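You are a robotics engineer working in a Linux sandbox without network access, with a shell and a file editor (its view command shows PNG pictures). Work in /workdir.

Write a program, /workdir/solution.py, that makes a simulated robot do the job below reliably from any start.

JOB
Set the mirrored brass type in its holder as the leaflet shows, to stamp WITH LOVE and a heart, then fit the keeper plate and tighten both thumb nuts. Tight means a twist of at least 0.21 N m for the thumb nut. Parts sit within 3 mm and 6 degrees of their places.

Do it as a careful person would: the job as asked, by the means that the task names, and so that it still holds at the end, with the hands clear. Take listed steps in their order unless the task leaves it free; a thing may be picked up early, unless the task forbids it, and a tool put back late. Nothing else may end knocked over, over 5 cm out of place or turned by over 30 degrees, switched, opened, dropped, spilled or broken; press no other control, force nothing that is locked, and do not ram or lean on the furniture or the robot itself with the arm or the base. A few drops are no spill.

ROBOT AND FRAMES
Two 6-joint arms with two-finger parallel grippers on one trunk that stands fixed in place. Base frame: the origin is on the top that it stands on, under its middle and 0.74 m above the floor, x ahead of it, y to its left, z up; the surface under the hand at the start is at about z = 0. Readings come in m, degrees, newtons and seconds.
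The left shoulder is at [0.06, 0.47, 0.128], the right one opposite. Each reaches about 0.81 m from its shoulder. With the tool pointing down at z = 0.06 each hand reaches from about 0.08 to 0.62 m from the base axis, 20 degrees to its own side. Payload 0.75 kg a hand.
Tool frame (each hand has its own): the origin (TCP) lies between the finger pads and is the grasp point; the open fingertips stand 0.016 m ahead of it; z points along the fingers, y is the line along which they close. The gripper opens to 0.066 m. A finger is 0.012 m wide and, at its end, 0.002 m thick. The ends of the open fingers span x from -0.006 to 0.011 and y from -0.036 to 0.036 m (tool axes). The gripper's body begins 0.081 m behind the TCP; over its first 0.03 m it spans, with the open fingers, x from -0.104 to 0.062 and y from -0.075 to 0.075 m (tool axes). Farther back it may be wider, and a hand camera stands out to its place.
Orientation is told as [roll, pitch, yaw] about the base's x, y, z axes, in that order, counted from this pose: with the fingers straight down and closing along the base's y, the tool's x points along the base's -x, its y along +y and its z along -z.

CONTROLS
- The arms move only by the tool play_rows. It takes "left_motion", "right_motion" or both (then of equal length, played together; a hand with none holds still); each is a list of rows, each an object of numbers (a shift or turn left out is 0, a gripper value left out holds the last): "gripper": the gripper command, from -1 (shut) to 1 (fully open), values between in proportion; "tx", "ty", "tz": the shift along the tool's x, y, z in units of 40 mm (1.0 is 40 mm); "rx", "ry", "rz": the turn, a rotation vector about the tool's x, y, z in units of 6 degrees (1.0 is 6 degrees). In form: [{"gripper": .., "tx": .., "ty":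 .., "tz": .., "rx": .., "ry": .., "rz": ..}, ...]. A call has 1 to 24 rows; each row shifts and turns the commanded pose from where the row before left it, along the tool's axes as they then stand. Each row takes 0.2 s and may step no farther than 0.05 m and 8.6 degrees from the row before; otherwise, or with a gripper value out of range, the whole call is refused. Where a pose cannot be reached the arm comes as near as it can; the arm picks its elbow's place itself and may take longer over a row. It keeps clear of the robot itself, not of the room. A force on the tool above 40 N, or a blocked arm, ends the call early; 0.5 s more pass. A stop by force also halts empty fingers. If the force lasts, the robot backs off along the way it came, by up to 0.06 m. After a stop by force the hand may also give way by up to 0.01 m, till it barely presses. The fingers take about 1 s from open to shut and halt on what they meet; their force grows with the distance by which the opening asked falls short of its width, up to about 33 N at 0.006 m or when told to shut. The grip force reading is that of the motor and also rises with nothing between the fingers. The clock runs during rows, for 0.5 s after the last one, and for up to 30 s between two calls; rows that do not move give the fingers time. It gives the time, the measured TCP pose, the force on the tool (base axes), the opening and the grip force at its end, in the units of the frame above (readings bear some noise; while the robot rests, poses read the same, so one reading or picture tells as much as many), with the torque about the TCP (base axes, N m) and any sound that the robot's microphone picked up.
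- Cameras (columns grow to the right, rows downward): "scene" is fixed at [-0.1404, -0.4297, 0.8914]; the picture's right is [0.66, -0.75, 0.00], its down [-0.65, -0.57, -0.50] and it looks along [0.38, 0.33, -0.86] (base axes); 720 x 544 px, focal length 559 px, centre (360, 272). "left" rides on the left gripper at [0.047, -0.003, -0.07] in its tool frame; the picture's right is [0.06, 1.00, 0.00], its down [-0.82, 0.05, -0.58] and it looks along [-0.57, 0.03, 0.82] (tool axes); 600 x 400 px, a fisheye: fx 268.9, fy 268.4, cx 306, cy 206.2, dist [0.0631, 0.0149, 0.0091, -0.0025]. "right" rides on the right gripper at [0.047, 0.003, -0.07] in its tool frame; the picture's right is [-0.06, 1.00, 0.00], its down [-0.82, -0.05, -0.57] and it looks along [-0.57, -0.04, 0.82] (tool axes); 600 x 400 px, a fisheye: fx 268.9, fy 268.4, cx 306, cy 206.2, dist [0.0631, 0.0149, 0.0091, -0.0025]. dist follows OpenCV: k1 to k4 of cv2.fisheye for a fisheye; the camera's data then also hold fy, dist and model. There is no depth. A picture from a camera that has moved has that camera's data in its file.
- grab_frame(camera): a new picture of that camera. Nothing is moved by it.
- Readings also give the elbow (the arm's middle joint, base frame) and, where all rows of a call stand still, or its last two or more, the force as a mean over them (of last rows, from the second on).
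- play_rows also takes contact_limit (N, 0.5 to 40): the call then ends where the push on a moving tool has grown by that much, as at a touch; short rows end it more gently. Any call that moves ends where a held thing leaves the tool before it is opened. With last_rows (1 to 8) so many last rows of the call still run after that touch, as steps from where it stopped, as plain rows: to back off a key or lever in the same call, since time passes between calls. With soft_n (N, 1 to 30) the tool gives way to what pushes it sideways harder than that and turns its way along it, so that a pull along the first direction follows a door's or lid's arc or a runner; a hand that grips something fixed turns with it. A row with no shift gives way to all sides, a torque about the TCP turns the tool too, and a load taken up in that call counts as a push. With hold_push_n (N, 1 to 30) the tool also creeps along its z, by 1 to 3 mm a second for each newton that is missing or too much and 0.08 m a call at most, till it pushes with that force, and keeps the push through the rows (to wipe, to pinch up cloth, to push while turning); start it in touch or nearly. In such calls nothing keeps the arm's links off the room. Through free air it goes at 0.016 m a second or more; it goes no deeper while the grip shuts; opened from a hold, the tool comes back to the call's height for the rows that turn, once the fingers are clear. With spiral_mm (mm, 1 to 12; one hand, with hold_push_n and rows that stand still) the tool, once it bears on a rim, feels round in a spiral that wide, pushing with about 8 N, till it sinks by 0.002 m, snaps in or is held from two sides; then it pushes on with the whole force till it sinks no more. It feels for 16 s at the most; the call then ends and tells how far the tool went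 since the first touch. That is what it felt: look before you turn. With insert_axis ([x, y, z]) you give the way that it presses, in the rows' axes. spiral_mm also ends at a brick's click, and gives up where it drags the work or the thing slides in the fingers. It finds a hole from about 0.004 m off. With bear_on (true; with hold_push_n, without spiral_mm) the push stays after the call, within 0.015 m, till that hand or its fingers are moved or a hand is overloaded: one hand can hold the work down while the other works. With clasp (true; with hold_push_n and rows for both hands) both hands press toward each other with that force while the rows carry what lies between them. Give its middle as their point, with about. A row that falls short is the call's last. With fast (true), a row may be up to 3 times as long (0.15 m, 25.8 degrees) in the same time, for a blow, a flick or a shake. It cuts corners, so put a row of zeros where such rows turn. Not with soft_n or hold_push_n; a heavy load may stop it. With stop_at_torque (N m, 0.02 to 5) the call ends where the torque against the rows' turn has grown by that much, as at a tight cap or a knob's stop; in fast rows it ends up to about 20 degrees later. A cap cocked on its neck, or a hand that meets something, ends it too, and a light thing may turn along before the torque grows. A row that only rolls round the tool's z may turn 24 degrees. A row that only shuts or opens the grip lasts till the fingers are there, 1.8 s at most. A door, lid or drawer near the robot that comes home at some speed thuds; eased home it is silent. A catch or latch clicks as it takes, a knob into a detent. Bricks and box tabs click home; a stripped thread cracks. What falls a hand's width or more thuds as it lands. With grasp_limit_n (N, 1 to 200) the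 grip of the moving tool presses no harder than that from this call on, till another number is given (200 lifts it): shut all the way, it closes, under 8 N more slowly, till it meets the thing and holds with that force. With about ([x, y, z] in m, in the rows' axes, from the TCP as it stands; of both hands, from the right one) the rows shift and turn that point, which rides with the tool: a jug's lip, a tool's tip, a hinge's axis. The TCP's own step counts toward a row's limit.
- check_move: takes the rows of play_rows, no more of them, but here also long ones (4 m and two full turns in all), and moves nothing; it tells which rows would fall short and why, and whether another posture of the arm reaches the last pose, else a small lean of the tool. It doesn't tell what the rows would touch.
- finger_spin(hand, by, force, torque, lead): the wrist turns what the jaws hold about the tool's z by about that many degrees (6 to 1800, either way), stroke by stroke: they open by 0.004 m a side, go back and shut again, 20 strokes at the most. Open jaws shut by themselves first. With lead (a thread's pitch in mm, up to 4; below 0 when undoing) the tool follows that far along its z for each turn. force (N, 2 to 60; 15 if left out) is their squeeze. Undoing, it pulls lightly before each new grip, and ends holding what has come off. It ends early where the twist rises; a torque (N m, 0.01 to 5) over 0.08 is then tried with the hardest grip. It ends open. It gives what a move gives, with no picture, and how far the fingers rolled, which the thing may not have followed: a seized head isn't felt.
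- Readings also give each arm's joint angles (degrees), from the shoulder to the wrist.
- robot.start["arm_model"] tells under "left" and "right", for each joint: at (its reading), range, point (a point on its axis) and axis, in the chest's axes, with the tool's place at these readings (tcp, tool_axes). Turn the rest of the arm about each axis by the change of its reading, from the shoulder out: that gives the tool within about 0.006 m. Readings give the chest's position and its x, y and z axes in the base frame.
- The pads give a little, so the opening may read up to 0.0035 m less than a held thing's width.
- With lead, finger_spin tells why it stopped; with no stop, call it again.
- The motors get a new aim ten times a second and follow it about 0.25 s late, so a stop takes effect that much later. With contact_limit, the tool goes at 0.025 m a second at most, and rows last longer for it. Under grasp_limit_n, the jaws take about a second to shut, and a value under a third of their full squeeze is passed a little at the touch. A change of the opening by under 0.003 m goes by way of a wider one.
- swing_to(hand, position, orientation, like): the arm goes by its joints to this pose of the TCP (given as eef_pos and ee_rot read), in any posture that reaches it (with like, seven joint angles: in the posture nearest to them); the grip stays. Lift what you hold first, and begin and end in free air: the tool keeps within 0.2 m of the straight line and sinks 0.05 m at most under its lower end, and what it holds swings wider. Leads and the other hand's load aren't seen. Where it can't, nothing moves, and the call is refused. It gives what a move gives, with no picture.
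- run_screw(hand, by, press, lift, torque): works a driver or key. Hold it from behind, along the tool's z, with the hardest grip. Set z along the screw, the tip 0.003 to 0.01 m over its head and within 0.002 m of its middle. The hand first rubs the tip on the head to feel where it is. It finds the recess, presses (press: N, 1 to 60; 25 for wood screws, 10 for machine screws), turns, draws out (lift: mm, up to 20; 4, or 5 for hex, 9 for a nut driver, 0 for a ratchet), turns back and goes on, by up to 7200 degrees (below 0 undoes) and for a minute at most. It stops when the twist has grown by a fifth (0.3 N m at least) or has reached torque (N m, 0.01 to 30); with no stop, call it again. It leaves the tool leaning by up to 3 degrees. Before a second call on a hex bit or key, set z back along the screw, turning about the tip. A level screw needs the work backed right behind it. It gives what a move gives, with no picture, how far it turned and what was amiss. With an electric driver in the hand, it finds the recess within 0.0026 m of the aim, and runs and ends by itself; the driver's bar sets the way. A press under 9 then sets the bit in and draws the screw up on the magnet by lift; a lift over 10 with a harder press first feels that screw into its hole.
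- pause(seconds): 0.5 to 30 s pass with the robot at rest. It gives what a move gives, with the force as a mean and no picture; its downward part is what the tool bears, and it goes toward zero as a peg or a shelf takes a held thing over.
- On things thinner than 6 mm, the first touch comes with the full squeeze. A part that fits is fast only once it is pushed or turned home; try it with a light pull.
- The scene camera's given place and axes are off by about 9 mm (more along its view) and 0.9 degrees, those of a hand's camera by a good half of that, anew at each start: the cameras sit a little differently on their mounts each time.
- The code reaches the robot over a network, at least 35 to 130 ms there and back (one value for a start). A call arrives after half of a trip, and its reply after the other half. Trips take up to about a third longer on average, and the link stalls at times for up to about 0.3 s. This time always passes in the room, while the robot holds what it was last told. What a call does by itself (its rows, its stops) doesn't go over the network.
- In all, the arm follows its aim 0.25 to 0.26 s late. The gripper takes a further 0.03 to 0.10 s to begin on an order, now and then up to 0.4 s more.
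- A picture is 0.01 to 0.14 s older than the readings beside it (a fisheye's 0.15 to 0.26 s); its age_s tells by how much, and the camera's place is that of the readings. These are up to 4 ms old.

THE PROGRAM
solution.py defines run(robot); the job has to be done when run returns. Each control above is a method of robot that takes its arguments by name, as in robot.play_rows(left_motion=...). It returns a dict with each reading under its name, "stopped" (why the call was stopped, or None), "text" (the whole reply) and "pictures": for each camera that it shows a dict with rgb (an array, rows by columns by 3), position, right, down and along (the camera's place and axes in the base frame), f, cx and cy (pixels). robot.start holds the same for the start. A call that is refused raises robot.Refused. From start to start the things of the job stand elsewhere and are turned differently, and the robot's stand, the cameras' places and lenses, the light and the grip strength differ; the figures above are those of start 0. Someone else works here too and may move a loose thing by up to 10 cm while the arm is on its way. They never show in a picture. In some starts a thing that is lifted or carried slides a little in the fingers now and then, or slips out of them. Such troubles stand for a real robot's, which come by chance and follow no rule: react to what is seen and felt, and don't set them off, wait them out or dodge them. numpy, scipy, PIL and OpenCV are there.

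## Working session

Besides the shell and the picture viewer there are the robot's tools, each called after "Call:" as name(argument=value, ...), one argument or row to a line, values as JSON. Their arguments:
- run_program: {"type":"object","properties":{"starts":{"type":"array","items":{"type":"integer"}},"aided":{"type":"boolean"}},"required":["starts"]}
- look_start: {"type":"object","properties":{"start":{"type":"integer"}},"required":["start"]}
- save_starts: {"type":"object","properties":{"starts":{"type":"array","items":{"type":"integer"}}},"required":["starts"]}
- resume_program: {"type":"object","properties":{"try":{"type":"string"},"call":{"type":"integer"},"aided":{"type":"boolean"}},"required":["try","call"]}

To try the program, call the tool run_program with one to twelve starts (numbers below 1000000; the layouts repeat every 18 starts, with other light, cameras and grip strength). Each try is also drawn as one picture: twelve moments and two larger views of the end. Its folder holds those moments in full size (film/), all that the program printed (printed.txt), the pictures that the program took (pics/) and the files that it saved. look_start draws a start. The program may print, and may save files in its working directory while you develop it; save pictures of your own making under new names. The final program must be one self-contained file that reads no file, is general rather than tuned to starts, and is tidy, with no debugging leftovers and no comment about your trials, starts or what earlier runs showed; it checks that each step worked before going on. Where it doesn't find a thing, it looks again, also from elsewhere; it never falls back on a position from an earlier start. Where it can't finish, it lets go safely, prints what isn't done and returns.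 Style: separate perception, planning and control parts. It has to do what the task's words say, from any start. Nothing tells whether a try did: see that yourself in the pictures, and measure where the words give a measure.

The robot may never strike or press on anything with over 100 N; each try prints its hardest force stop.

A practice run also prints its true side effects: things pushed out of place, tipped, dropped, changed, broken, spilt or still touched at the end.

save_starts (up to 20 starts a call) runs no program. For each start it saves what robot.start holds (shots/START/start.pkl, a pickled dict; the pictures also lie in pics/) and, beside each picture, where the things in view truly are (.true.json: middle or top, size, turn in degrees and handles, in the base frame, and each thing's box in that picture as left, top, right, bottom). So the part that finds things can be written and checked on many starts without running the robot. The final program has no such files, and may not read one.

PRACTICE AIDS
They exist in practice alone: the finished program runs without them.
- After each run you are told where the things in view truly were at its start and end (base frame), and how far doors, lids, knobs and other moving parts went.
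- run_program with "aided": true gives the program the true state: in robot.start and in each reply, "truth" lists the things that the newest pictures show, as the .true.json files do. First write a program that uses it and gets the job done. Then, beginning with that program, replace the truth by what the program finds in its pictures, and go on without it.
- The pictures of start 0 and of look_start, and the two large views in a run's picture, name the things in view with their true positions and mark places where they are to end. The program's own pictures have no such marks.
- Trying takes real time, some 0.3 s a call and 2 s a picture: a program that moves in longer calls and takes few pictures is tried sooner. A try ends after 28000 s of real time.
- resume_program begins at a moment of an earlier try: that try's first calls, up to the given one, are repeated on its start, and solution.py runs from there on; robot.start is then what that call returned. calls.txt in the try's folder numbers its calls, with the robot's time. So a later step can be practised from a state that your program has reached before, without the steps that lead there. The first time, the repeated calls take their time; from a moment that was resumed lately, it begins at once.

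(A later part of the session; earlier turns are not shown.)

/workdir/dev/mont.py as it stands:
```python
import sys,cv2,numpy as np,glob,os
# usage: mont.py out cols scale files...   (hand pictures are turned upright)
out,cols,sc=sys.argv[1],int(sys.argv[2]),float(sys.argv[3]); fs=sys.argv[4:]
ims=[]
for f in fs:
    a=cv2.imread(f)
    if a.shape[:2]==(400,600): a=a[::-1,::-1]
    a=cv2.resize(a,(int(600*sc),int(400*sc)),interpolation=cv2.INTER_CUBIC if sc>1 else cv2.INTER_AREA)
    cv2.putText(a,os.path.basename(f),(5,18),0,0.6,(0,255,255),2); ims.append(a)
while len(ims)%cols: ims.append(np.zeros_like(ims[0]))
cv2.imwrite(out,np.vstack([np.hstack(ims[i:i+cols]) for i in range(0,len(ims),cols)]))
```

```bash
cd /workdir
cat > dev/base1.py <<'EOF'
import numpy as np, pickle, time, os, sys, cv2
from scipy.spatial.transform import Rotation as Rot
R0=np.diag([-1.,1.,-1.])
def rpy2R(r): return Rot.from_euler('xyz',r,degrees=True).as_matrix()@R0
def R2rpy(R): return Rot.from_matrix(R@R0).as_euler('xyz',degrees=True)
def mk(R,p):
    T=np.eye(4); T[:3,:3]=R; T[:3,3]=p; return T
def P(p,rpy): return mk(rpy2R(rpy),p)
def rot(v): return cv2.Rodrigues(np.asarray(v,float))[0]
def rvec(R): return Rot.from_matrix(R).as_rotvec()
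def inv(T): return mk(T[:3,:3].T,-T[:3,:3].T@T[:3,3])
J=[0,1,3,4,5,6]
class Kin:
    def __init__(s,start,h):
        m=start['arm_model'][h]; C=np.array(start['chest axes']).T; c=np.array(start['chest position'])
        s.q0=np.radians(np.array(m['at'])[J]); s.lim=np.radians(np.array(m['range'])[J])
        s.pt=np.array(m['point'])[J]@C.T+c; a=np.array(m['axis'])[J]@C.T; s.ax=a/np.linalg.norm(a,axis=1)[:,None]
        s.T0=mk(C@Rot.from_matrix(np.array(m['tool_axes']).T).as_matrix(),C@m['tcp']+c)
    def chain(s,q):
        T=np.eye(4); pts=[];axs=[]
        for i in range(6):
            pts.append(T[:3,:3]@s.pt[i]+T[:3,3]); axs.append(T[:3,:3]@s.ax[i])
            R=rot(s.ax[i]*(q[i]-s.q0[i])); T=T@mk(R,s.pt[i]-R@s.pt[i])
        return T@s.T0,np.array(pts),np.array(axs)
    def fk(s,q): return s.chain(q)[0]
    def ik(s,T,q):
        q=np.array(q,float)
        for it in range(60):
            F,p,a=s.chain(q)
            e=np.r_[T[:3,3]-F[:3,3],0.2*rvec(T[:3,:3]@F[:3,:3].T)]
            if np.abs(e).max()<2e-6: break
            Jm=np.vstack([np.cross(a,F[:3,3]-p).T,0.2*a.T])
            d=Jm.T@np.linalg.solve(Jm@Jm.T+1e-6*np.eye(6),e)
            q=np.clip(q+d*min(1,0.3/np.abs(d).max()),s.lim[:,0],s.lim[:,1])
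        return q,np.linalg.norm(e)
def rowof(A,B):
    D=inv(A)@B; d=D[:3,3]/0.04; r=np.degrees(rvec(D[:3,:3]))/6
    return {k:float(v) for k,v in zip(['tx','ty','tz','rx','ry','rz'],np.r_[d,r])}
class Bot:
    def __init__(s,robot):
        s.robot=robot; s.r=robot.start; s.log=[('start',{},s.strip(robot.start))]
        s.kin={h:Kin(robot.start,h) for h in('left','right')}
        s.cmd={h:s.meas(h) for h in s.kin}; s.qc={h:s.q(h) for h in s.kin}
    def strip(s,r): return {k:v for k,v in r.items()}
    def meas(s,h): return P(s.r[h+'_eef_pos'],s.r[h+'_ee_rot'])
    def q(s,h): return np.radians(np.array(s.r[h+'_joint angles'])[J])
    def call(s,name,tag='',**kw):
        r=getattr(s.robot,name)(**kw)
        if 't' in r and 'left_eef_pos' in r: s.r=r
        s.log.append((name,dict(kw,tag=tag,cmd={h:s.cmd[h].copy() for h in s.cmd}),s.strip(r))); return r
    def path(s,h,Ts,grip=None,tag='',**kw):
        rows=[]
        for T in Ts: rows.append(rowof(s.cmd[h],T)); s.cmd[h]=T; s.qc[h]=s.kin[h].ik(T,s.qc[h])[0]
        if grip is not None: rows[0]['gripper']=grip
        for i in range(0,len(rows),24): r=s.call('play_rows',tag,**{h+'_motion':rows[i:i+24]},**kw)
        return r
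    def line(s,h,T,step=0.04,astep=8,**kw):
        A=s.cmd[h]; rv=rvec(A[:3,:3].T@T[:3,:3]); d=T[:3,3]-A[:3,3]
        n=int(max(1,np.ceil(np.linalg.norm(d)/step),np.ceil(np.degrees(np.linalg.norm(rv))/astep)))
        return s.path(h,[mk(A[:3,:3]@rot(rv*(i+1)/n),A[:3,3]+d*(i+1)/n) for i in range(n)],**kw)
    def go(s,h,p,rpy,**kw):
        "straight line, with roll/pitch/yaw interpolated as numbers (yaw may pass 180)"
        A=s.cmd[h]; r0=R2rpy(A[:3,:3]); y=np.degrees(s.qc[h][5]-s.qc[h][0])*(1 if h=='left' else -1)
        r0[2]+=360*np.round((y-r0[2])/360); rpy=np.array(rpy,float); p=np.array(p,float)
        n=int(max(1,np.ceil(np.linalg.norm(p-A[:3,3])/0.048),np.ceil(np.abs(rpy-r0).sum()/8.4)))
        if n>6 and kw.get('fast'): n=int(np.ceil(n/2.5))
        return s.path(h,[P(A[:3,3]+(p-A[:3,3])*(i+1)/n,r0+(rpy-r0)*(i+1)/n) for i in range(n)],**kw)
    def pic(s,cam,tag=''): return s.call('grab_frame',tag,camera=cam)['pictures'][cam]
    def save(s): pickle.dump(s.log,open('log.pkl','wb'))
EOF
cat > /tmp/t.py <<'EOF'
import sys; sys.path.insert(0,'/workdir/dev')
from base1 import *
for s in [0,1,2,3,4,9,15]:
    st=pickle.load(open(f'/workdir/shots/{s}/start.pkl','rb'))
    for h in ('left','right'):
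        k=Kin(st,h); p=st['pictures'][h]
        T=P(st[h+'_eef_pos'],st[h+'_ee_rot']); C=mk(np.array([p['right'],p['down'],p['along']]).T,p['position'])
        X=inv(k.T0)@C
        print(s,h,k.pt[1].round(4),st['chest position'],X[:3,3].round(4),np.degrees(rvec(X[:3,:3])).round(2),p['f'],p['fy'],p['cx'],p['cy'],p['dist'])
log=pickle.load(open('/workdir/runs/004_start0/log.pkl','rb'))
k=Kin(log[0][2],'left')
for tag,rows,r in log[1::15]:
    q=np.radians(np.array(r['left_joint angles'])[J]); T=P(r['left_eef_pos'],r['left_ee_rot'])
    print((k.fk(q)[:3,3]-T[:3,3]).round(4), np.degrees(k.ik(T,q)[0]-q).round(2))
EOF
python3 /tmp/t.py
python3 - <<'EOF'
import cv2,numpy as np
ims=[]
for s in range(8):
    ims.append(np.hstack([cv2.imread(f'/workdir/shots/{s}/pics/000_{h}.png')[::-1,::-1] for h in('left','right')]))
a=np.vstack([np.hstack(ims[i:i+2]) for i in range(0,8,2)])
cv2.imwrite('/tmp/a.png',cv2.resize(a,None,fx=0.8,fy=0.8,interpolation=cv2.INTER_AREA))
EOF
```

```text
0 left [0.0601 0.47   0.1281] [0.0001, 0.0, 0.1281] [ 0.0479 -0.0015 -0.0704] [-28.03 -26.42  83.58] 268.9 268.4 306.0 206.2 [ 0.0631  0.0149  0.0091 -0.0025]
0 right [ 0.0601 -0.47    0.1281] [0.0001, 0.0, 0.1281] [ 0.0467  0.0035 -0.0702] [-26.82 -28.51  90.16] 268.9 268.4 306.0 206.2 [ 0.0631  0.0149  0.0091 -0.0025]
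1 left [0.0599 0.47   0.1279] [0.0001, -0.0, 0.1279] [ 0.047  -0.002  -0.0704] [-28.05 -26.35  83.61] 268.9 268.4 306.0 206.2 [ 0.0631  0.0149  0.0091 -0.0025]
1 right [ 0.0603 -0.47    0.1279] [0.0001, -0.0, 0.1279] [ 0.0469  0.0029 -0.0703] [-26.83 -28.42  90.16] 268.9 268.4 306.0 206.2 [ 0.0631  0.0149  0.0091 -0.0025]
2 left [0.0602 0.47   0.1282] [0.0002, -0.0, 0.1282] [ 0.0474 -0.0037 -0.0702] [-28.12 -26.42  83.63] 268.9 268.4 306.0 206.2 [ 0.0631  0.0149  0.0091 -0.0025]
2 right [ 0.0602 -0.47    0.1282] [0.0002, -0.0, 0.1282] [ 0.048   0.0028 -0.0699] [-26.9  -28.51  90.18] 268.9 268.4 306.0 206.2 [ 0.0631  0.0149  0.0091 -0.0025]
3 left [0.0602 0.47   0.1279] [0.0002, 0.0, 0.1279] [ 0.0475 -0.0015 -0.0707] [-28.14 -26.39  83.62] 268.9 268.4 306.0 206.2 [ 0.0631  0.0149  0.0091 -0.0025]
3 right [ 0.0602 -0.47    0.1279] [0.0002, 0.0, 0.1279] [ 0.0468  0.0032 -0.0705] [-26.94 -28.48  90.21] 268.9 268.4 306.0 206.2 [ 0.0631  0.0149  0.0091 -0.0025]
4 left [0.0597 0.4702 0.1279] [-0.0001, 0.0002, 0.1279] [ 0.0478 -0.0018 -0.0704] [-28.03 -26.62  83.71] 268.9 268.4 306.0 206.2 [ 0.0631  0.0149  0.0091 -0.0025]
4 right [ 0.0601 -0.4698  0.1279] [-0.0001, 0.0002, 0.1279] [ 0.0466  0.0032 -0.0705] [-26.84 -28.71  90.28] 268.9 268.4 306.0 206.2 [ 0.0631  0.0149  0.0091 -0.0025]
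9 left [0.06   0.47   0.1281] [0.0, -0.0, 0.1281] [ 0.0477 -0.0021 -0.0701] [-28.11 -26.51  83.61] 268.9 268.4 306.0 206.2 [ 0.0631  0.0149  0.0091 -0.0025]
9 right [ 0.06   -0.47    0.1281] [0.0, -0.0, 0.1281] [ 0.0469  0.0033 -0.0699] [-26.9  -28.61  90.2 ] 268.9 268.4 306.0 206.2 [ 0.0631  0.0149  0.0091 -0.0025]
15 left [0.0597 0.47   0.1281] [-0.0001, 0.0, 0.1281] [ 0.0474 -0.0042 -0.0705] [-28.12 -26.45  83.61] 268.9 268.4 306.0 206.2 [ 0.0631  0.0149  0.0091 -0.0025]
15 right [ 0.0601 -0.47    0.1281] [-0.0001, 0.0, 0.1281] [ 0.0478  0.0026 -0.0699] [-26.9  -28.54  90.2 ] 268.9 268.4 306.0 206.2 [ 0.0631  0.0149  0.0091 -0.0025]
[ 0.0002 -0.0001  0.0001] [ 0.01 -0.01  0.05  0.03  0.   -0.02]
[0.0002 0.0001 0.    ] [ 0.05 -0.03  0.05 -0.05 -0.08  0.03]
[-0.0003  0.0001  0.0002] [-0.03  0.05 -0.04 -0.02 -0.    0.06]
[0.0002 0.0005 0.0002] [ 0.05  0.05 -0.04 -0.01 -0.06  0.03]
[-0.      0.0001 -0.0002] [-0.03 -0.06  0.05  0.08 -0.1  -0.04]
[-0.     -0.0002  0.0004] [-0.02 -0.04  0.15  0.02 -0.15  0.08]
[-0.0001 -0.     -0.0003] [-0.02 -0.1   0.09 -0.   -0.12 -0.01]
```

View /tmp/a.png

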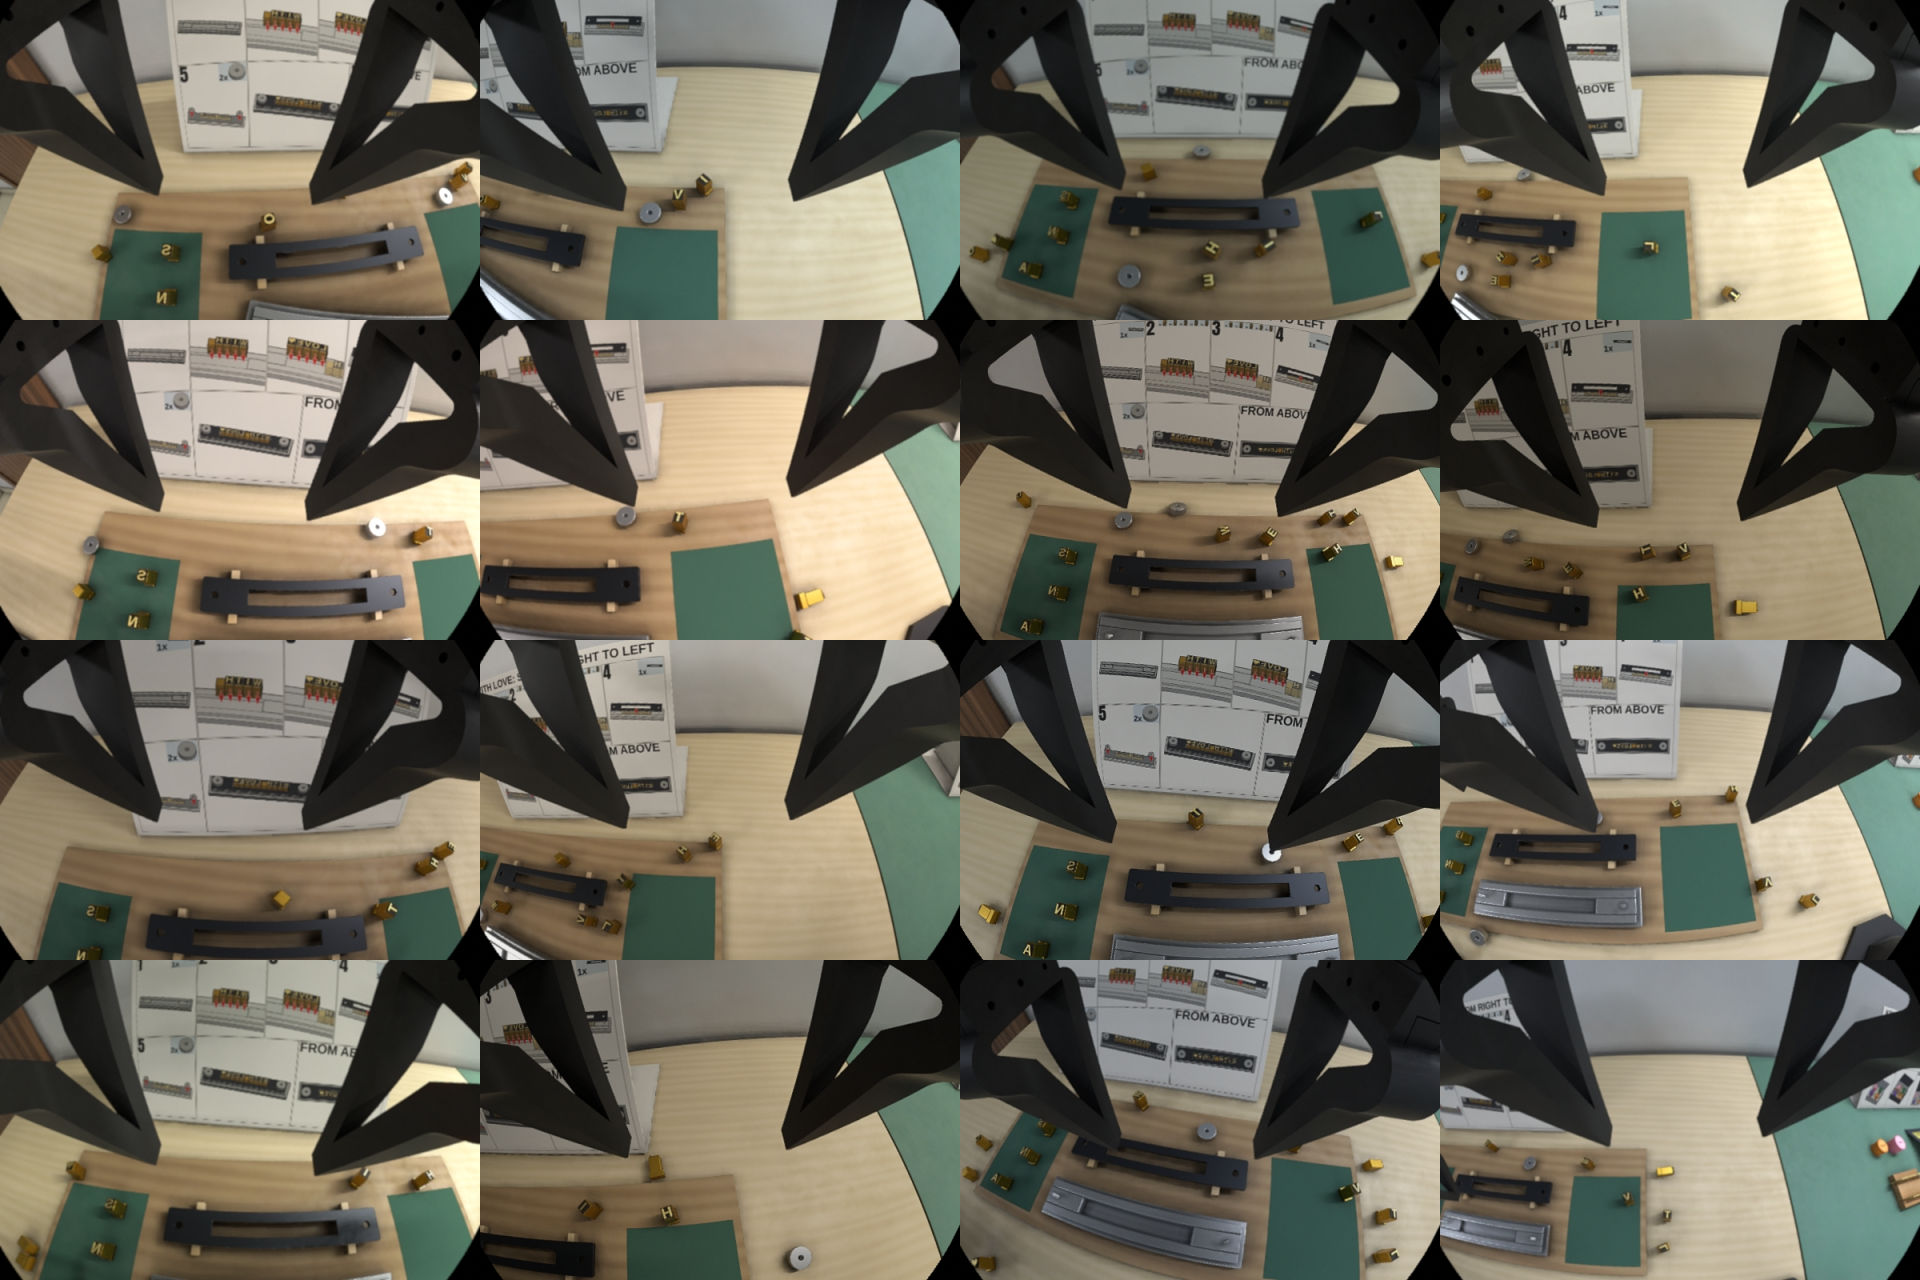

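```bash
cd /workdir; cat dev/base1.py > solution.py; cat >> solution.py <<'EOF'
def run(robot):
    b=Bot(robot); T0=time.time()
    rng=np.random.default_rng(int(abs(robot.start['left_eef_pos'][0])*1e4))
    def ok(h,T):
        return b.kin[h].ik(T,b.qc[h])[1]<1e-4
    for h,sg in(('left',1),('right',-1)):
        b.go(h,[0.28,0.40*sg,0.22],[0,0,0],fast=True)
    for h,sg in(('left',1),('right',-1)):
        poses=[([.34,.28,.16],[0,0,0]),([.34,.10,.16],[0,0,0]),([.22,.02,.12],[0,0,0]),([.22,.18,.16],[0,0,0]),([.24,.30,.16],[0,0,0]),
          ([.20,.26,.16],[0,0,-90*sg]),([.2,.14,.12],[0,0,-90*sg]),([.22,.02,.09],[0,0,-90*sg]),([.22,-.04,.085],[0,0,-90*sg]),([.3,.05,.09],[0,0,-90*sg]),
          ([.28,.10,.12],[0,0,-170*sg]),([.30,.2,.14],[0,0,-180*sg]),([.26,.12,.12],[25*sg,0,-130*sg]),([.26,.12,.14],[0,25,-45*sg]),([.26,.12,.14],[0,-25,-45*sg]),
          ([.24,.06,.10],[0,0,45*sg]),([.22,.0,.09],[0,0,90*sg]),([.3,.2,.10],[0,0,90*sg]),([.22,.04,.09],[0,15,0]),([.30,.12,.09],[0,0,0])]
        for p,r in poses:
            p=np.array(p)*[1,sg,1]+rng.uniform(-1,1,3)*[.01,.01,.004]
            if not ok(h,P(p,r)): print('skip',h,p); continue
            b.go(h,p,r,fast=True); b.call('play_rows',**{h+'_motion':[{}]}); b.pic(h)
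        b.go(h,[0.28,0.40*sg,0.22],[0,0,0],fast=True)
        for g in(0,-0.4,-1,1):
            b.call('play_rows',**{h+'_motion':[{'gripper':g},{}]}); b.pic(h,'grip')
    b.save(); print('wall',T0%10000,time.time()-T0)
EOF
```

```text
(no output)
```

Call:
run_program(
  starts=[3,5,6,7,8,9,10,11],
)

```text
start 3: the program ran to its end; ended at 113 s after 140 calls; force stops 0; side effects: none; picture: runs/005_start3/film.png
truly, at the start (base frame, m): steel type holder middle [0.202, 0.01, 0.027], turned -90.0 degrees; letter w type block middle [0.351, -0.019, 0.025], turned 17.0 degrees; letter i type block middle [0.114, -0.021, 0.017], turned 14.0 degrees; letter t type block middle [0.377, -0.2, 0.025], turned 20.0 degrees; letter h type block middle [0.317, -0.191, 0.025], turned 115.0 degrees; blank type block middle [0.094, 0.198, 0.013], turned 97.0 degrees; letter l type block middle [0.289, -0.34, 0.007], turned 116.0 degrees; letter o type block middle [0.392, 0.351, 0.017], turned 115.0 degrees; letter v type block middle [0.377, -0.253, 0.025], turned -66.0 degrees; letter e type block middle [0.347, -0.088, 0.025], turned 140.0 degrees; heart type block middle [0.112, 0.276, 0.007], turned -155.0 degrees; black keeper plate middle [0.29, 0.01, 0.023], turned -90.0 degrees; thumb nut middle [0.397, 0.051, 0.011], turned 172.0 degrees; thumb nut middle [0.369, 0.135, 0.015], turned -73.0 degrees; type board middle [0.27, 0.01, 0.01], turned -90.0 degrees; letter s type block middle [0.3, 0.21, 0.025], turned -90.0 degrees
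truly, at the end (base frame, m): steel type holder middle [0.202, 0.01, 0.027], turned -90.0 degrees; letter w type block middle [0.351, -0.019, 0.025], turned 17.0 degrees; letter i type block middle [0.114, -0.021, 0.017], turned 14.0 degrees; letter t type block middle [0.377, -0.2, 0.025], turned 20.0 degrees; letter h type block middle [0.317, -0.191, 0.025], turned 115.0 degrees; blank type block middle [0.094, 0.198, 0.013], turned 97.0 degrees; letter l type block middle [0.289, -0.34, 0.007], turned 116.0 degrees; letter o type block middle [0.392, 0.351, 0.017], turned 115.0 degrees; letter v type block middle [0.377, -0.253, 0.025], turned -66.0 degrees; letter e type block middle [0.347, -0.088, 0.025], turned 140.0 degrees; heart type block middle [0.112, 0.276, 0.007], turned -155.0 degrees; black keeper plate middle [0.29, 0.01, 0.023], turned -90.0 degrees; thumb nut middle [0.397, 0.051, 0.011], turned 172.0 degrees; thumb nut middle [0.369, 0.135, 0.015], turned -73.0 degrees; letter a type block middle [0.19, 0.24, 0.025], turned -90.0 degrees; letter s type block middle [0.3, 0.21, 0.025], turned -90.0 degrees
wall 896.2171313762665 199.79663228988647

start 5: the program ran to its end; ended at 108 s after 140 calls; force stops 0; side effects: none; picture: runs/005_start5/film.png
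truly, at the start (base frame, m): steel type holder middle [0.252, 0.06, 0.027], turned -90.0 degrees; letter w type block middle [0.16, 0.3, 0.009], turned -90.0 degrees; letter i type block middle [0.154, -0.039, 0.017], turned 106.0 degrees; letter t type block middle [0.439, 0.108, 0.025], turned -42.0 degrees; letter h type block middle [0.431, -0.236, 0.025], turned 87.0 degrees; blank type block middle [0.111, 0.302, 0.013], turned 138.0 degrees; letter l type block middle [0.227, -0.335, 0.017], turned 128.0 degrees; letter o type block middle [0.262, 0.404, 0.007], turned 43.0 degrees; letter v type block middle [0.268, -0.259, 0.017], turned 90.0 degrees; letter e type block middle [0.405, -0.132, 0.025], turned 114.0 degrees; heart type block middle [0.141, 0.229, 0.017], turned -3.0 degrees; black keeper plate middle [0.34, 0.06, 0.023], turned -90.0 degrees; thumb nut middle [0.191, 0.185, 0.01], turned 164.0 degrees; thumb nut middle [0.393, 0.004, 0.015], turned -17.0 degrees; type board middle [0.32, 0.06, 0.01], turned -90.0 degrees; letter s type block middle [0.35, 0.26, 0.025], turned -90.0 degrees
truly, at the end (base frame, m): steel type holder middle [0.252, 0.06, 0.027], turned -90.0 degrees; letter w type block middle [0.16, 0.3, 0.009], turned -90.0 degrees; letter i type block middle [0.154, -0.039, 0.017], turned 106.0 degrees; letter t type block middle [0.439, 0.108, 0.025], turned -42.0 degrees; letter h type block middle [0.431, -0.236, 0.025], turned 87.0 degrees; blank type block middle [0.111, 0.302, 0.013], turned 138.0 degrees; letter l type block middle [0.227, -0.335, 0.017], turned 128.0 degrees; letter o type block middle [0.262, 0.404, 0.007], turned 43.0 degrees; letter v type block middle [0.268, -0.259, 0.017], turned 90.0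 degrees; letter e type block middle [0.405, -0.132, 0.025], turned 114.0 degrees; heart type block middle [0.141, 0.229, 0.017], turned -3.0 degrees; black keeper plate middle [0.34, 0.06, 0.023], turned -90.0 degrees; thumb nut middle [0.191, 0.185, 0.01], turned 164.0 degrees; thumb nut middle [0.393, 0.004, 0.015], turned -17.0 degrees; letter a type block middle [0.24, 0.29, 0.025], turned -90.0 degrees; letter n type block middle [0.295, 0.26, 0.025], turned -90.0 degrees
wall 897.5894691944122 197.01659512519836

start 6: the program ran to its end; ended at 108 s after 140 calls; force stops 0; side effects: none; picture: runs/005_start6/film.png
truly, at the start (base frame, m): steel type holder middle [0.202, -0.04, 0.027], turned -90.0 degrees; letter w type block middle [0.22, 0.303, 0.009], turned -15.0 degrees; letter i type block middle [0.353, -0.159, 0.025], turned -133.0 degrees; letter t type block middle [0.413, -0.245, 0.007], turned 157.0 degrees; letter h type block middle [0.342, -0.266, 0.025], turned -75.0 degrees; blank type block middle [0.198, 0.296, 0.007], turned -97.0 degrees; letter l type block middle [0.002, -0.141, 0.017], turned 41.0 degrees; letter o type block middle [0.079, 0.234, 0.017], turned 75.0 degrees; letter v type block middle [0.124, -0.357, 0.007], turned -169.0 degrees; letter e type block middle [0.104, -0.086, 0.017], turned -110.0 degrees; heart type block middle [0.344, 0.25, 0.025], turned -78.0 degrees; black keeper plate middle [0.29, -0.04, 0.023], turned -90.0 degrees; thumb nut middle [0.102, 0.138, 0.007], turned -154.0 degrees; thumb nut middle [0.268, -0.413, 0.007], turned 113.0 degrees; type board middle [0.27, -0.04, 0.01], turned -90.0 degrees; letter s type block middle [0.3, 0.16, 0.025], turned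 -90.0 degrees
truly, at the end (base frame, m): steel type holder middle [0.202, -0.04, 0.027], turned -90.0 degrees; letter w type block middle [0.22, 0.303, 0.009], turned -15.0 degrees; letter i type block middle [0.353, -0.159, 0.025], turned -133.0 degrees; letter t type block middle [0.413, -0.245, 0.007], turned 157.0 degrees; letter h type block middle [0.342, -0.266, 0.025], turned -75.0 degrees; blank type block middle [0.198, 0.296, 0.007], turned -97.0 degrees; letter l type block middle [0.002, -0.141, 0.017], turned 41.0 degrees; letter o type block middle [0.079, 0.234, 0.017], turned 75.0 degrees; letter v type block middle [0.124, -0.357, 0.007], turned -169.0 degrees; letter e type block middle [0.104, -0.086, 0.017], turned -110.0 degrees; heart type block middle [0.344, 0.25, 0.025], turned -78.0 degrees; black keeper plate middle [0.29, -0.04, 0.023], turned -90.0 degrees; thumb nut middle [0.102, 0.138, 0.007], turned -154.0 degrees; thumb nut middle [0.268, -0.413, 0.007], turned 113.0 degrees; letter a type block middle [0.19, 0.19, 0.025], turned -90.0 degrees; letter s type block middle [0.3, 0.16, 0.025], turned -90.0 degrees
wall 873.0931062698364 203.40321016311646

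start 7: the program ran to its end; ended at 110 s after 140 calls; force stops 0; side effects: none; picture: runs/005_start7/film.png
truly, at the start (base frame, m): steel type holder middle [0.252, 0.06, 0.027], turned -90.0 degrees; letter w type block middle [0.434, 0.112, 0.025], turned -28.0 degrees; letter i type block middle [0.08, -0.07, 0.017], turned -120.0 degrees; letter t type block middle [0.303, -0.288, 0.017], turned -97.0 degrees; letter h type block middle [0.388, -0.288, 0.009], turned 8.0 degrees; blank type block middle [0.224, 0.395, 0.013], turned -35.0 degrees; letter l type block middle [0.247, -0.28, 0.017], turned 21.0 degrees; letter o type block middle [0.288, 0.405, 0.017], turned 58.0 degrees; letter v type block middle [0.334, -0.22, 0.025], turned -70.0 degrees; letter e type block middle [0.4, -0.137, 0.025], turned 164.0 degrees; heart type block middle [0.117, 0.262, 0.017], turned -54.0 degrees; black keeper plate middle [0.34, 0.06, 0.023], turned -90.0 degrees; thumb nut middle [0.4, -0.004, 0.015], turned 124.0 degrees; thumb nut middle [0.157, -0.269, 0.007], turned 8.0 degrees; type board middle [0.32, 0.06, 0.01], turned -90.0 degrees; letter n type block middle [0.295, 0.26, 0.025], turned -90.0 degrees
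truly, at the end (base frame, m): steel type holder middle [0.252, 0.06, 0.027], turned -90.0 degrees; letter w type block middle [0.434, 0.112, 0.025], turned -28.0 degrees; letter i type block middle [0.08, -0.07, 0.017], turned -120.0 degrees; letter t type block middle [0.303, -0.288, 0.017], turned -97.0 degrees; letter h type block middle [0.388, -0.288, 0.009], turned 8.0 degrees; blank type block middle [0.224, 0.395, 0.013], turned -35.0 degrees; letter l type block middle [0.247, -0.28, 0.017], turned 21.0 degrees; letter o type block middle [0.288, 0.405, 0.017], turned 58.0 degrees; letter v type block middle [0.334, -0.22, 0.025], turned -70.0 degrees; letter e type block middle [0.4, -0.137, 0.025], turned 164.0 degrees; heart type block middle [0.117, 0.262, 0.017], turned -54.0 degrees; black keeper plate middle [0.34, 0.06, 0.023], turned -90.0 degrees; thumb nut middle [0.4, -0.004, 0.015], turned 124.0 degrees; thumb nut middle [0.157, -0.269, 0.007], turned 8.0 degrees; letter a type block middle [0.24, 0.29, 0.025], turned -90.0 degrees; letter n type block middle [0.295, 0.26, 0.025], turned -90.0 degrees
wall 872.9639518260956 207.29679012298584

start 8: the program ran to its end; ended at 108 s after 140 calls; force stops 0; side effects: none; picture: runs/005_start8/film.png
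truly, at the start (base frame, m): steel type holder middle [0.252, 0.06, 0.027], turned -90.0 degrees; letter w type block middle [0.419, 0.278, 0.025], turned 28.0 degrees; letter i type block middle [0.419, -0.246, 0.025], turned 57.0 degrees; letter t type block middle [0.284, -0.134, 0.025], turned -26.0 degrees; letter h type block middle [0.25, -0.228, 0.025], turned 98.0 degrees; blank type block middle [0.144, 0.14, 0.013], turned 158.0 degrees; letter l type block middle [0.396, 0.081, 0.025], turned -132.0 degrees; letter o type block middle [0.432, 0.093, 0.025], turned -162.0 degrees; letter v type block middle [0.345, -0.248, 0.025], turned 144.0 degrees; letter e type block middle [0.151, 0.023, 0.017], turned 32.0 degrees; heart type block middle [0.377, 0.288, 0.025], turned -98.0 degrees; black keeper plate middle [0.34, 0.06, 0.023], turned -90.0 degrees; thumb nut middle [0.431, 0.03, 0.015], turned -44.0 degrees; thumb nut middle [0.445, -0.116, 0.012], turned -63.0 degrees; letter n type block middle [0.295, 0.26, 0.025], turned -90.0 degrees; letter s type block middle [0.35, 0.26, 0.025], turned -90.0 degrees
truly, at the end (base frame, m): steel type holder middle [0.252, 0.06, 0.027], turned -90.0 degrees; letter w type block middle [0.419, 0.278, 0.025], turned 28.0 degrees; letter i type block middle [0.419, -0.246, 0.025], turned 57.0 degrees; letter t type block middle [0.284, -0.134, 0.025], turned -26.0 degrees; letter h type block middle [0.25, -0.228, 0.025], turned 98.0 degrees; blank type block middle [0.144, 0.14, 0.013], turned 158.0 degrees; letter l type block middle [0.396, 0.081, 0.025], turned -132.0 degrees; letter o type block middle [0.432, 0.093, 0.025], turned -162.0 degrees; letter v type block middle [0.345, -0.248,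 0.025], turned 144.0 degrees; letter e type block middle [0.151, 0.023, 0.017], turned 32.0 degrees; heart type block middle [0.377, 0.288, 0.025], turned -98.0 degrees; black keeper plate middle [0.34, 0.06, 0.023], turned -90.0 degrees; thumb nut middle [0.431, 0.03, 0.015], turned -44.0 degrees; thumb nut middle [0.445, -0.116, 0.012], turned -63.0 degrees; letter a type block middle [0.24, 0.29, 0.025], turned -90.0 degrees; letter n type block middle [0.295, 0.26, 0.025], turned -90.0 degrees
wall 869.748453617096 202.5299253463745

start 9: the program ran to its end; ended at 115 s after 140 calls; force stops 0; side effects: none; picture: runs/005_start9/film.png
truly, at the start (base frame, m): steel type holder middle [0.202, 0.06, 0.027], turned -90.0 degrees; letter w type block middle [0.384, 0.115, 0.025], turned -97.0 degrees; letter i type block middle [0.388, 0.068, 0.025], turned -83.0 degrees; letter t type block middle [0.232, -0.189, 0.025], turned 159.0 degrees; letter h type block middle [0.424, 0.045, 0.009], turned 105.0 degrees; blank type block middle [0.335, 0.049, 0.021], turned -86.0 degrees; letter l type block middle [0.117, -0.196, 0.009], turned 89.0 degrees; letter o type block middle [0.209, 0.419, 0.017], turned 63.0 degrees; letter v type block middle [0.207, -0.288, 0.017], turned -77.0 degrees; letter e type block middle [0.116, 0.054, 0.017], turned 89.0 degrees; heart type block middle [0.367, 0.399, 0.017], turned 68.0 degrees; black keeper plate middle [0.29, 0.06, 0.023], turned -90.0 degrees; thumb nut middle [0.075, 0.247, 0.007], turned 102.0 degrees; thumb nut middle [0.356, -0.025, 0.015], turned 113.0 degrees; letter s type block middle [0.3, 0.26, 0.025], turned -90.0 degrees; letter n type block middle [0.245, 0.26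, 0.025], turned -90.0 degrees
truly, at the end (base frame, m): steel type holder middle [0.202, 0.06, 0.027], turned -90.0 degrees; letter w type block middle [0.384, 0.115, 0.025], turned -97.0 degrees; letter i type block middle [0.388, 0.068, 0.025], turned -83.0 degrees; letter t type block middle [0.232, -0.189, 0.025], turned 159.0 degrees; letter h type block middle [0.424, 0.045, 0.009], turned 105.0 degrees; blank type block middle [0.335, 0.049, 0.021], turned -86.0 degrees; letter l type block middle [0.117, -0.196, 0.009], turned 89.0 degrees; letter o type block middle [0.209, 0.419, 0.017], turned 63.0 degrees; letter v type block middle [0.207, -0.288, 0.017], turned -77.0 degrees; letter e type block middle [0.116, 0.054, 0.017], turned 89.0 degrees; heart type block middle [0.367, 0.399, 0.017], turned 68.0 degrees; black keeper plate middle [0.29, 0.06, 0.023], turned -90.0 degrees; thumb nut middle [0.075, 0.247, 0.007], turned 102.0 degrees; thumb nut middle [0.356, -0.025, 0.015], turned 113.0 degrees; letter s type block middle [0.3, 0.26, 0.025], turned -90.0 degrees; letter a type block middle [0.19, 0.29, 0.025], turned -90.0 degrees
wall 873.779727935791 213.5408172607422

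start 10: the program ran to its end; ended at 116 s after 140 calls; force stops 0; side effects: none; picture: runs/005_start10/film.png
truly, at the start (base frame, m): steel type holder middle [0.152, 0.06, 0.027], turned -90.0 degrees; letter w type block middle [0.222, 0.355, 0.025], turned -54.0 degrees; letter i type block middle [0.081, 0.071, 0.017], turned -55.0 degrees; letter t type block middle [0.354, -0.212, 0.017], turned 111.0 degrees; letter h type block middle [0.063, -0.296, 0.017], turned -101.0 degrees; blank type block middle [0.104, 0.276, 0.021], turned 116.0 degrees; letter l type block middle [0.375, -0.029, 0.009], turned 105.0 degrees; letter o type block middle [0.334, 0.047, 0.025], turned -118.0 degrees; letter v type block middle [0.223, -0.249, 0.025], turned -140.0 degrees; letter e type block middle [0.141, -0.28, 0.007], turned -73.0 degrees; heart type block middle [0.381, 0.371, 0.017], turned 120.0 degrees; black keeper plate middle [0.24, 0.06, 0.023], turned -90.0 degrees; thumb nut middle [0.137, 0.345, 0.015], turned -31.0 degrees; thumb nut middle [0.178, -0.15, 0.015], turned -21.0 degrees; letter s type block middle [0.25, 0.26, 0.025], turned -90.0 degrees; type board middle [0.22, 0.06, 0.01], turned -90.0 degrees
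truly, at the end (base frame, m): steel type holder middle [0.152, 0.06, 0.027], turned -90.0 degrees; letter w type block middle [0.222, 0.355, 0.025], turned -54.0 degrees; letter i type block middle [0.081, 0.071, 0.017], turned -55.0 degrees; letter t type block middle [0.354, -0.212, 0.017], turned 111.0 degrees; letter h type block middle [0.063, -0.296, 0.017], turned -101.0 degrees; blank type block middle [0.104, 0.276, 0.021], turned 116.0 degrees; letter l type block middle [0.375, -0.029, 0.009], turned 105.0 degrees; letter o type block middle [0.334, 0.047, 0.025], turned -118.0 degrees; letter v type block middle [0.223, -0.249, 0.025], turned -140.0 degrees; letter e type block middle [0.141, -0.28, 0.007], turned -73.0 degrees; heart type block middle [0.381, 0.371, 0.017], turned 120.0 degrees; black keeper plate middle [0.24, 0.06, 0.023], turned -90.0 degrees; thumb nut middle [0.137, 0.345, 0.015], turned -31.0 degrees; thumb nut middle [0.178, -0.15, 0.015], turned -21.0 degrees; letter s type block middle [0.25, 0.26, 0.025], turned -90.0 degrees; letter n type block middle [0.195, 0.26, 0.025], turned -90.0 degrees
wall 894.1665661334991 207.90208959579468

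start 11: the program ran to its end; ended at 110 s after 140 calls; force stops 0; side effects: none; picture: runs/005_start11/film.png
truly, at the start (base frame, m): steel type holder middle [0.252, 0.06, 0.027], turned -90.0 degrees; letter w type block middle [0.307, 0.358, 0.025], turned 48.0 degrees; letter i type block middle [0.158, -0.022, 0.009], turned -85.0 degrees; letter t type block middle [0.169, -0.294, 0.017], turned -22.0 degrees; letter h type block middle [0.426, -0.132, 0.025], turned 121.0 degrees; blank type block middle [0.292, 0.217, 0.021], turned 180.0 degrees; letter l type block middle [0.315, -0.258, 0.017], turned -86.0 degrees; letter o type block middle [0.412, 0.127, 0.025], turned 69.0 degrees; letter v type block middle [0.148, -0.123, 0.017], turned -137.0 degrees; letter e type block middle [0.291, -0.114, 0.025], turned -74.0 degrees; heart type block middle [0.349, 0.211, 0.025], turned 171.0 degrees; black keeper plate middle [0.34, 0.06, 0.023], turned -90.0 degrees; thumb nut middle [0.186, 0.438, 0.007], turned 67.0 degrees; thumb nut middle [0.331, -0.321, 0.007], turned 62.0 degrees; type board middle [0.32, 0.06, 0.01], turned -90.0 degrees; letter s type block middle [0.35, 0.26, 0.025], turned -90.0 degrees
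truly, at the end (base frame, m): steel type holder middle [0.252, 0.06, 0.027], turned -90.0 degrees; letter w type block middle [0.307, 0.358, 0.025], turned 48.0 degrees; letter i type block middle [0.158, -0.022, 0.009], turned -85.0 degrees; letter t type block middle [0.169, -0.294, 0.017], turned -22.0 degrees; letter h type block middle [0.426, -0.132, 0.025], turned 121.0 degrees; blank type block middle [0.292, 0.217, 0.021], turned 180.0 degrees; letter l type block middle [0.315, -0.258, 0.017], turned -86.0 degrees; letter o type block middle [0.412, 0.127, 0.025], turned 69.0 degrees; letter v type block middle [0.148, -0.123, 0.017], turned -137.0 degrees; letter e type block middle [0.291, -0.114, 0.025], turned -74.0 degrees; heart type block middle [0.349, 0.211, 0.025], turned 171.0 degrees; black keeper plate middle [0.34, 0.06, 0.023], turned -90.0 degrees; thumb nut middle [0.186, 0.438, 0.007], turned 67.0 degrees; thumb nut middle [0.331, -0.321, 0.007], turned 62.0 degrees; letter a type block middle [0.24, 0.29, 0.025], turned -90.0 degrees; letter n type block middle [0.295, 0.26, 0.025], turned -90.0 degrees
wall 894.8762767314911 203.24337697029114
```

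```bash
cd /workdir; du -sh runs; df -h . | tail -1
```

```text
479M	runs
/dev/vda        252G  1.9G   80G   3% /
```

```bash
cd /workdir; cat > dev/vis0.py <<'EOF'
from base1 import *
import json
def camT(p): 
    R=np.array([p['right'],p['down'],p['along']]).T
    u,s,v=np.linalg.svd(R); return mk(u@v,p['position'])
def proj(p,Xc,fs=1.0,dc=(0,0)):
    r=np.hypot(Xc[...,0],Xc[...,1])+1e-12; th=np.arctan2(r,Xc[...,2]); k=p['dist']; t2=th*th
    d=th*(1+t2*(k[0]+t2*(k[1]+t2*(k[2]+t2*k[3]))))/r
    return np.stack([p['cx']+dc[0]+fs*p['f']*d*Xc[...,0],p['cy']+dc[1]+fs*p['fy']*d*Xc[...,1]],-1)
def unproj(p,uv,fs=1.0):
    uv=np.asarray(uv,float); x=(uv[...,0]-p['cx'])/p['f']/fs; y=(uv[...,1]-p['cy'])/p['fy']/fs; d=np.hypot(x,y)+1e-12; th=d.copy(); k=p['dist']
    for i in range(20):
        t2=th*th; th=d/(1+t2*(k[0]+t2*(k[1]+t2*(k[2]+t2*k[3]))))
    s=np.sin(th)/d; return np.stack([x*s,y*s,np.cos(th)],-1)
def ap(T,X): return X@T[:3,:3].T+T[:3,3]
def top(p,C,z,xr,yr,res,fs=1.0,img=None):
    xs=np.arange(xr[1],xr[0],-res); ys=np.arange(yr[1],yr[0],-res)
    X=np.stack(np.broadcast_arrays(xs[:,None],ys[None],z),-1)
    uv=proj(p,ap(inv(C),X),fs).astype(np.float32)
    return cv2.remap(p['rgb'] if img is None else img,uv[...,0],uv[...,1],cv2.INTER_CUBIC)
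def load(run):
    log=pickle.load(open(f'/workdir/runs/{run}/log.pkl','rb')); out=[]; last=log[0][2]
    for name,kw,r in log[1:]:
        if name=='grab_frame':
            h=kw['camera']; out.append(dict(h=h,p=r['pictures'][h],r=last,tag=kw['tag'],cmd=kw['cmd'][h] if h!='scene' else None))
        elif 'left_eef_pos' in r: last=r
    return log[0][2],out
def save(f,a): cv2.imwrite(f,a[...,::-1] if a.ndim==3 else a)
EOF
cat > /tmp/t.py <<'EOF'
import sys; sys.path.insert(0,'/workdir/dev')
from vis0 import *
st,F=load('005_start9')
for f in F[::5]:
    h=f['h']; T=P(f['r'][h+'_eef_pos'],f['r'][h+'_ee_rot']); X=inv(T)@camT(f['p'])
    print(h,X[:3,3].round(4),np.degrees(rvec(X[:3,:3])).round(2))
ims=[F[i]['p']['rgb'][::-1,::-1] for i in (7,16,18,2)]
ims=[cv2.resize(a,None,fx=1.7,fy=1.7,interpolation=cv2.INTER_CUBIC) for a in ims]
save('/tmp/a.png',np.vstack([np.hstack(ims[:2]),np.hstack(ims[2:])]))
ims=[f['p']['rgb'][::-1,::-1] for f in F if f['tag']=='grip']
save('/tmp/b.png',np.vstack([np.hstack(ims[:3]),np.hstack(ims[4:7])]))
print([f['r'][f['h']+'_gripper_width'] for f in F if f['tag']=='grip'])
EOF
python3 /tmp/t.py
```

```text
left [ 0.0476 -0.0024 -0.0704] [-28.12 -26.5   83.65]
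left [ 0.0482 -0.003  -0.0703] [-28.19 -26.42  83.64]
left [ 0.047  -0.004  -0.0704] [-28.04 -26.36  83.66]
left [ 0.0472 -0.0017 -0.0704] [-28.   -26.5   83.63]
left [ 0.0474 -0.002  -0.0703] [-28.1  -26.55  83.68]
right [ 0.047   0.0036 -0.0701] [-26.87 -28.66  90.18]
right [ 0.0466  0.0022 -0.0701] [-26.81 -28.59  90.2 ]
right [ 0.0475  0.0024 -0.07  ] [-26.87 -28.52  90.28]
right [ 0.0477  0.0032 -0.0702] [-26.9  -28.52  90.27]
right [ 0.0468  0.0034 -0.0705] [-26.85 -28.57  90.25]
[0.033, 0.0198, 0.0, 0.0659, 0.0329, 0.0199, 0.0001, 0.0657]
```

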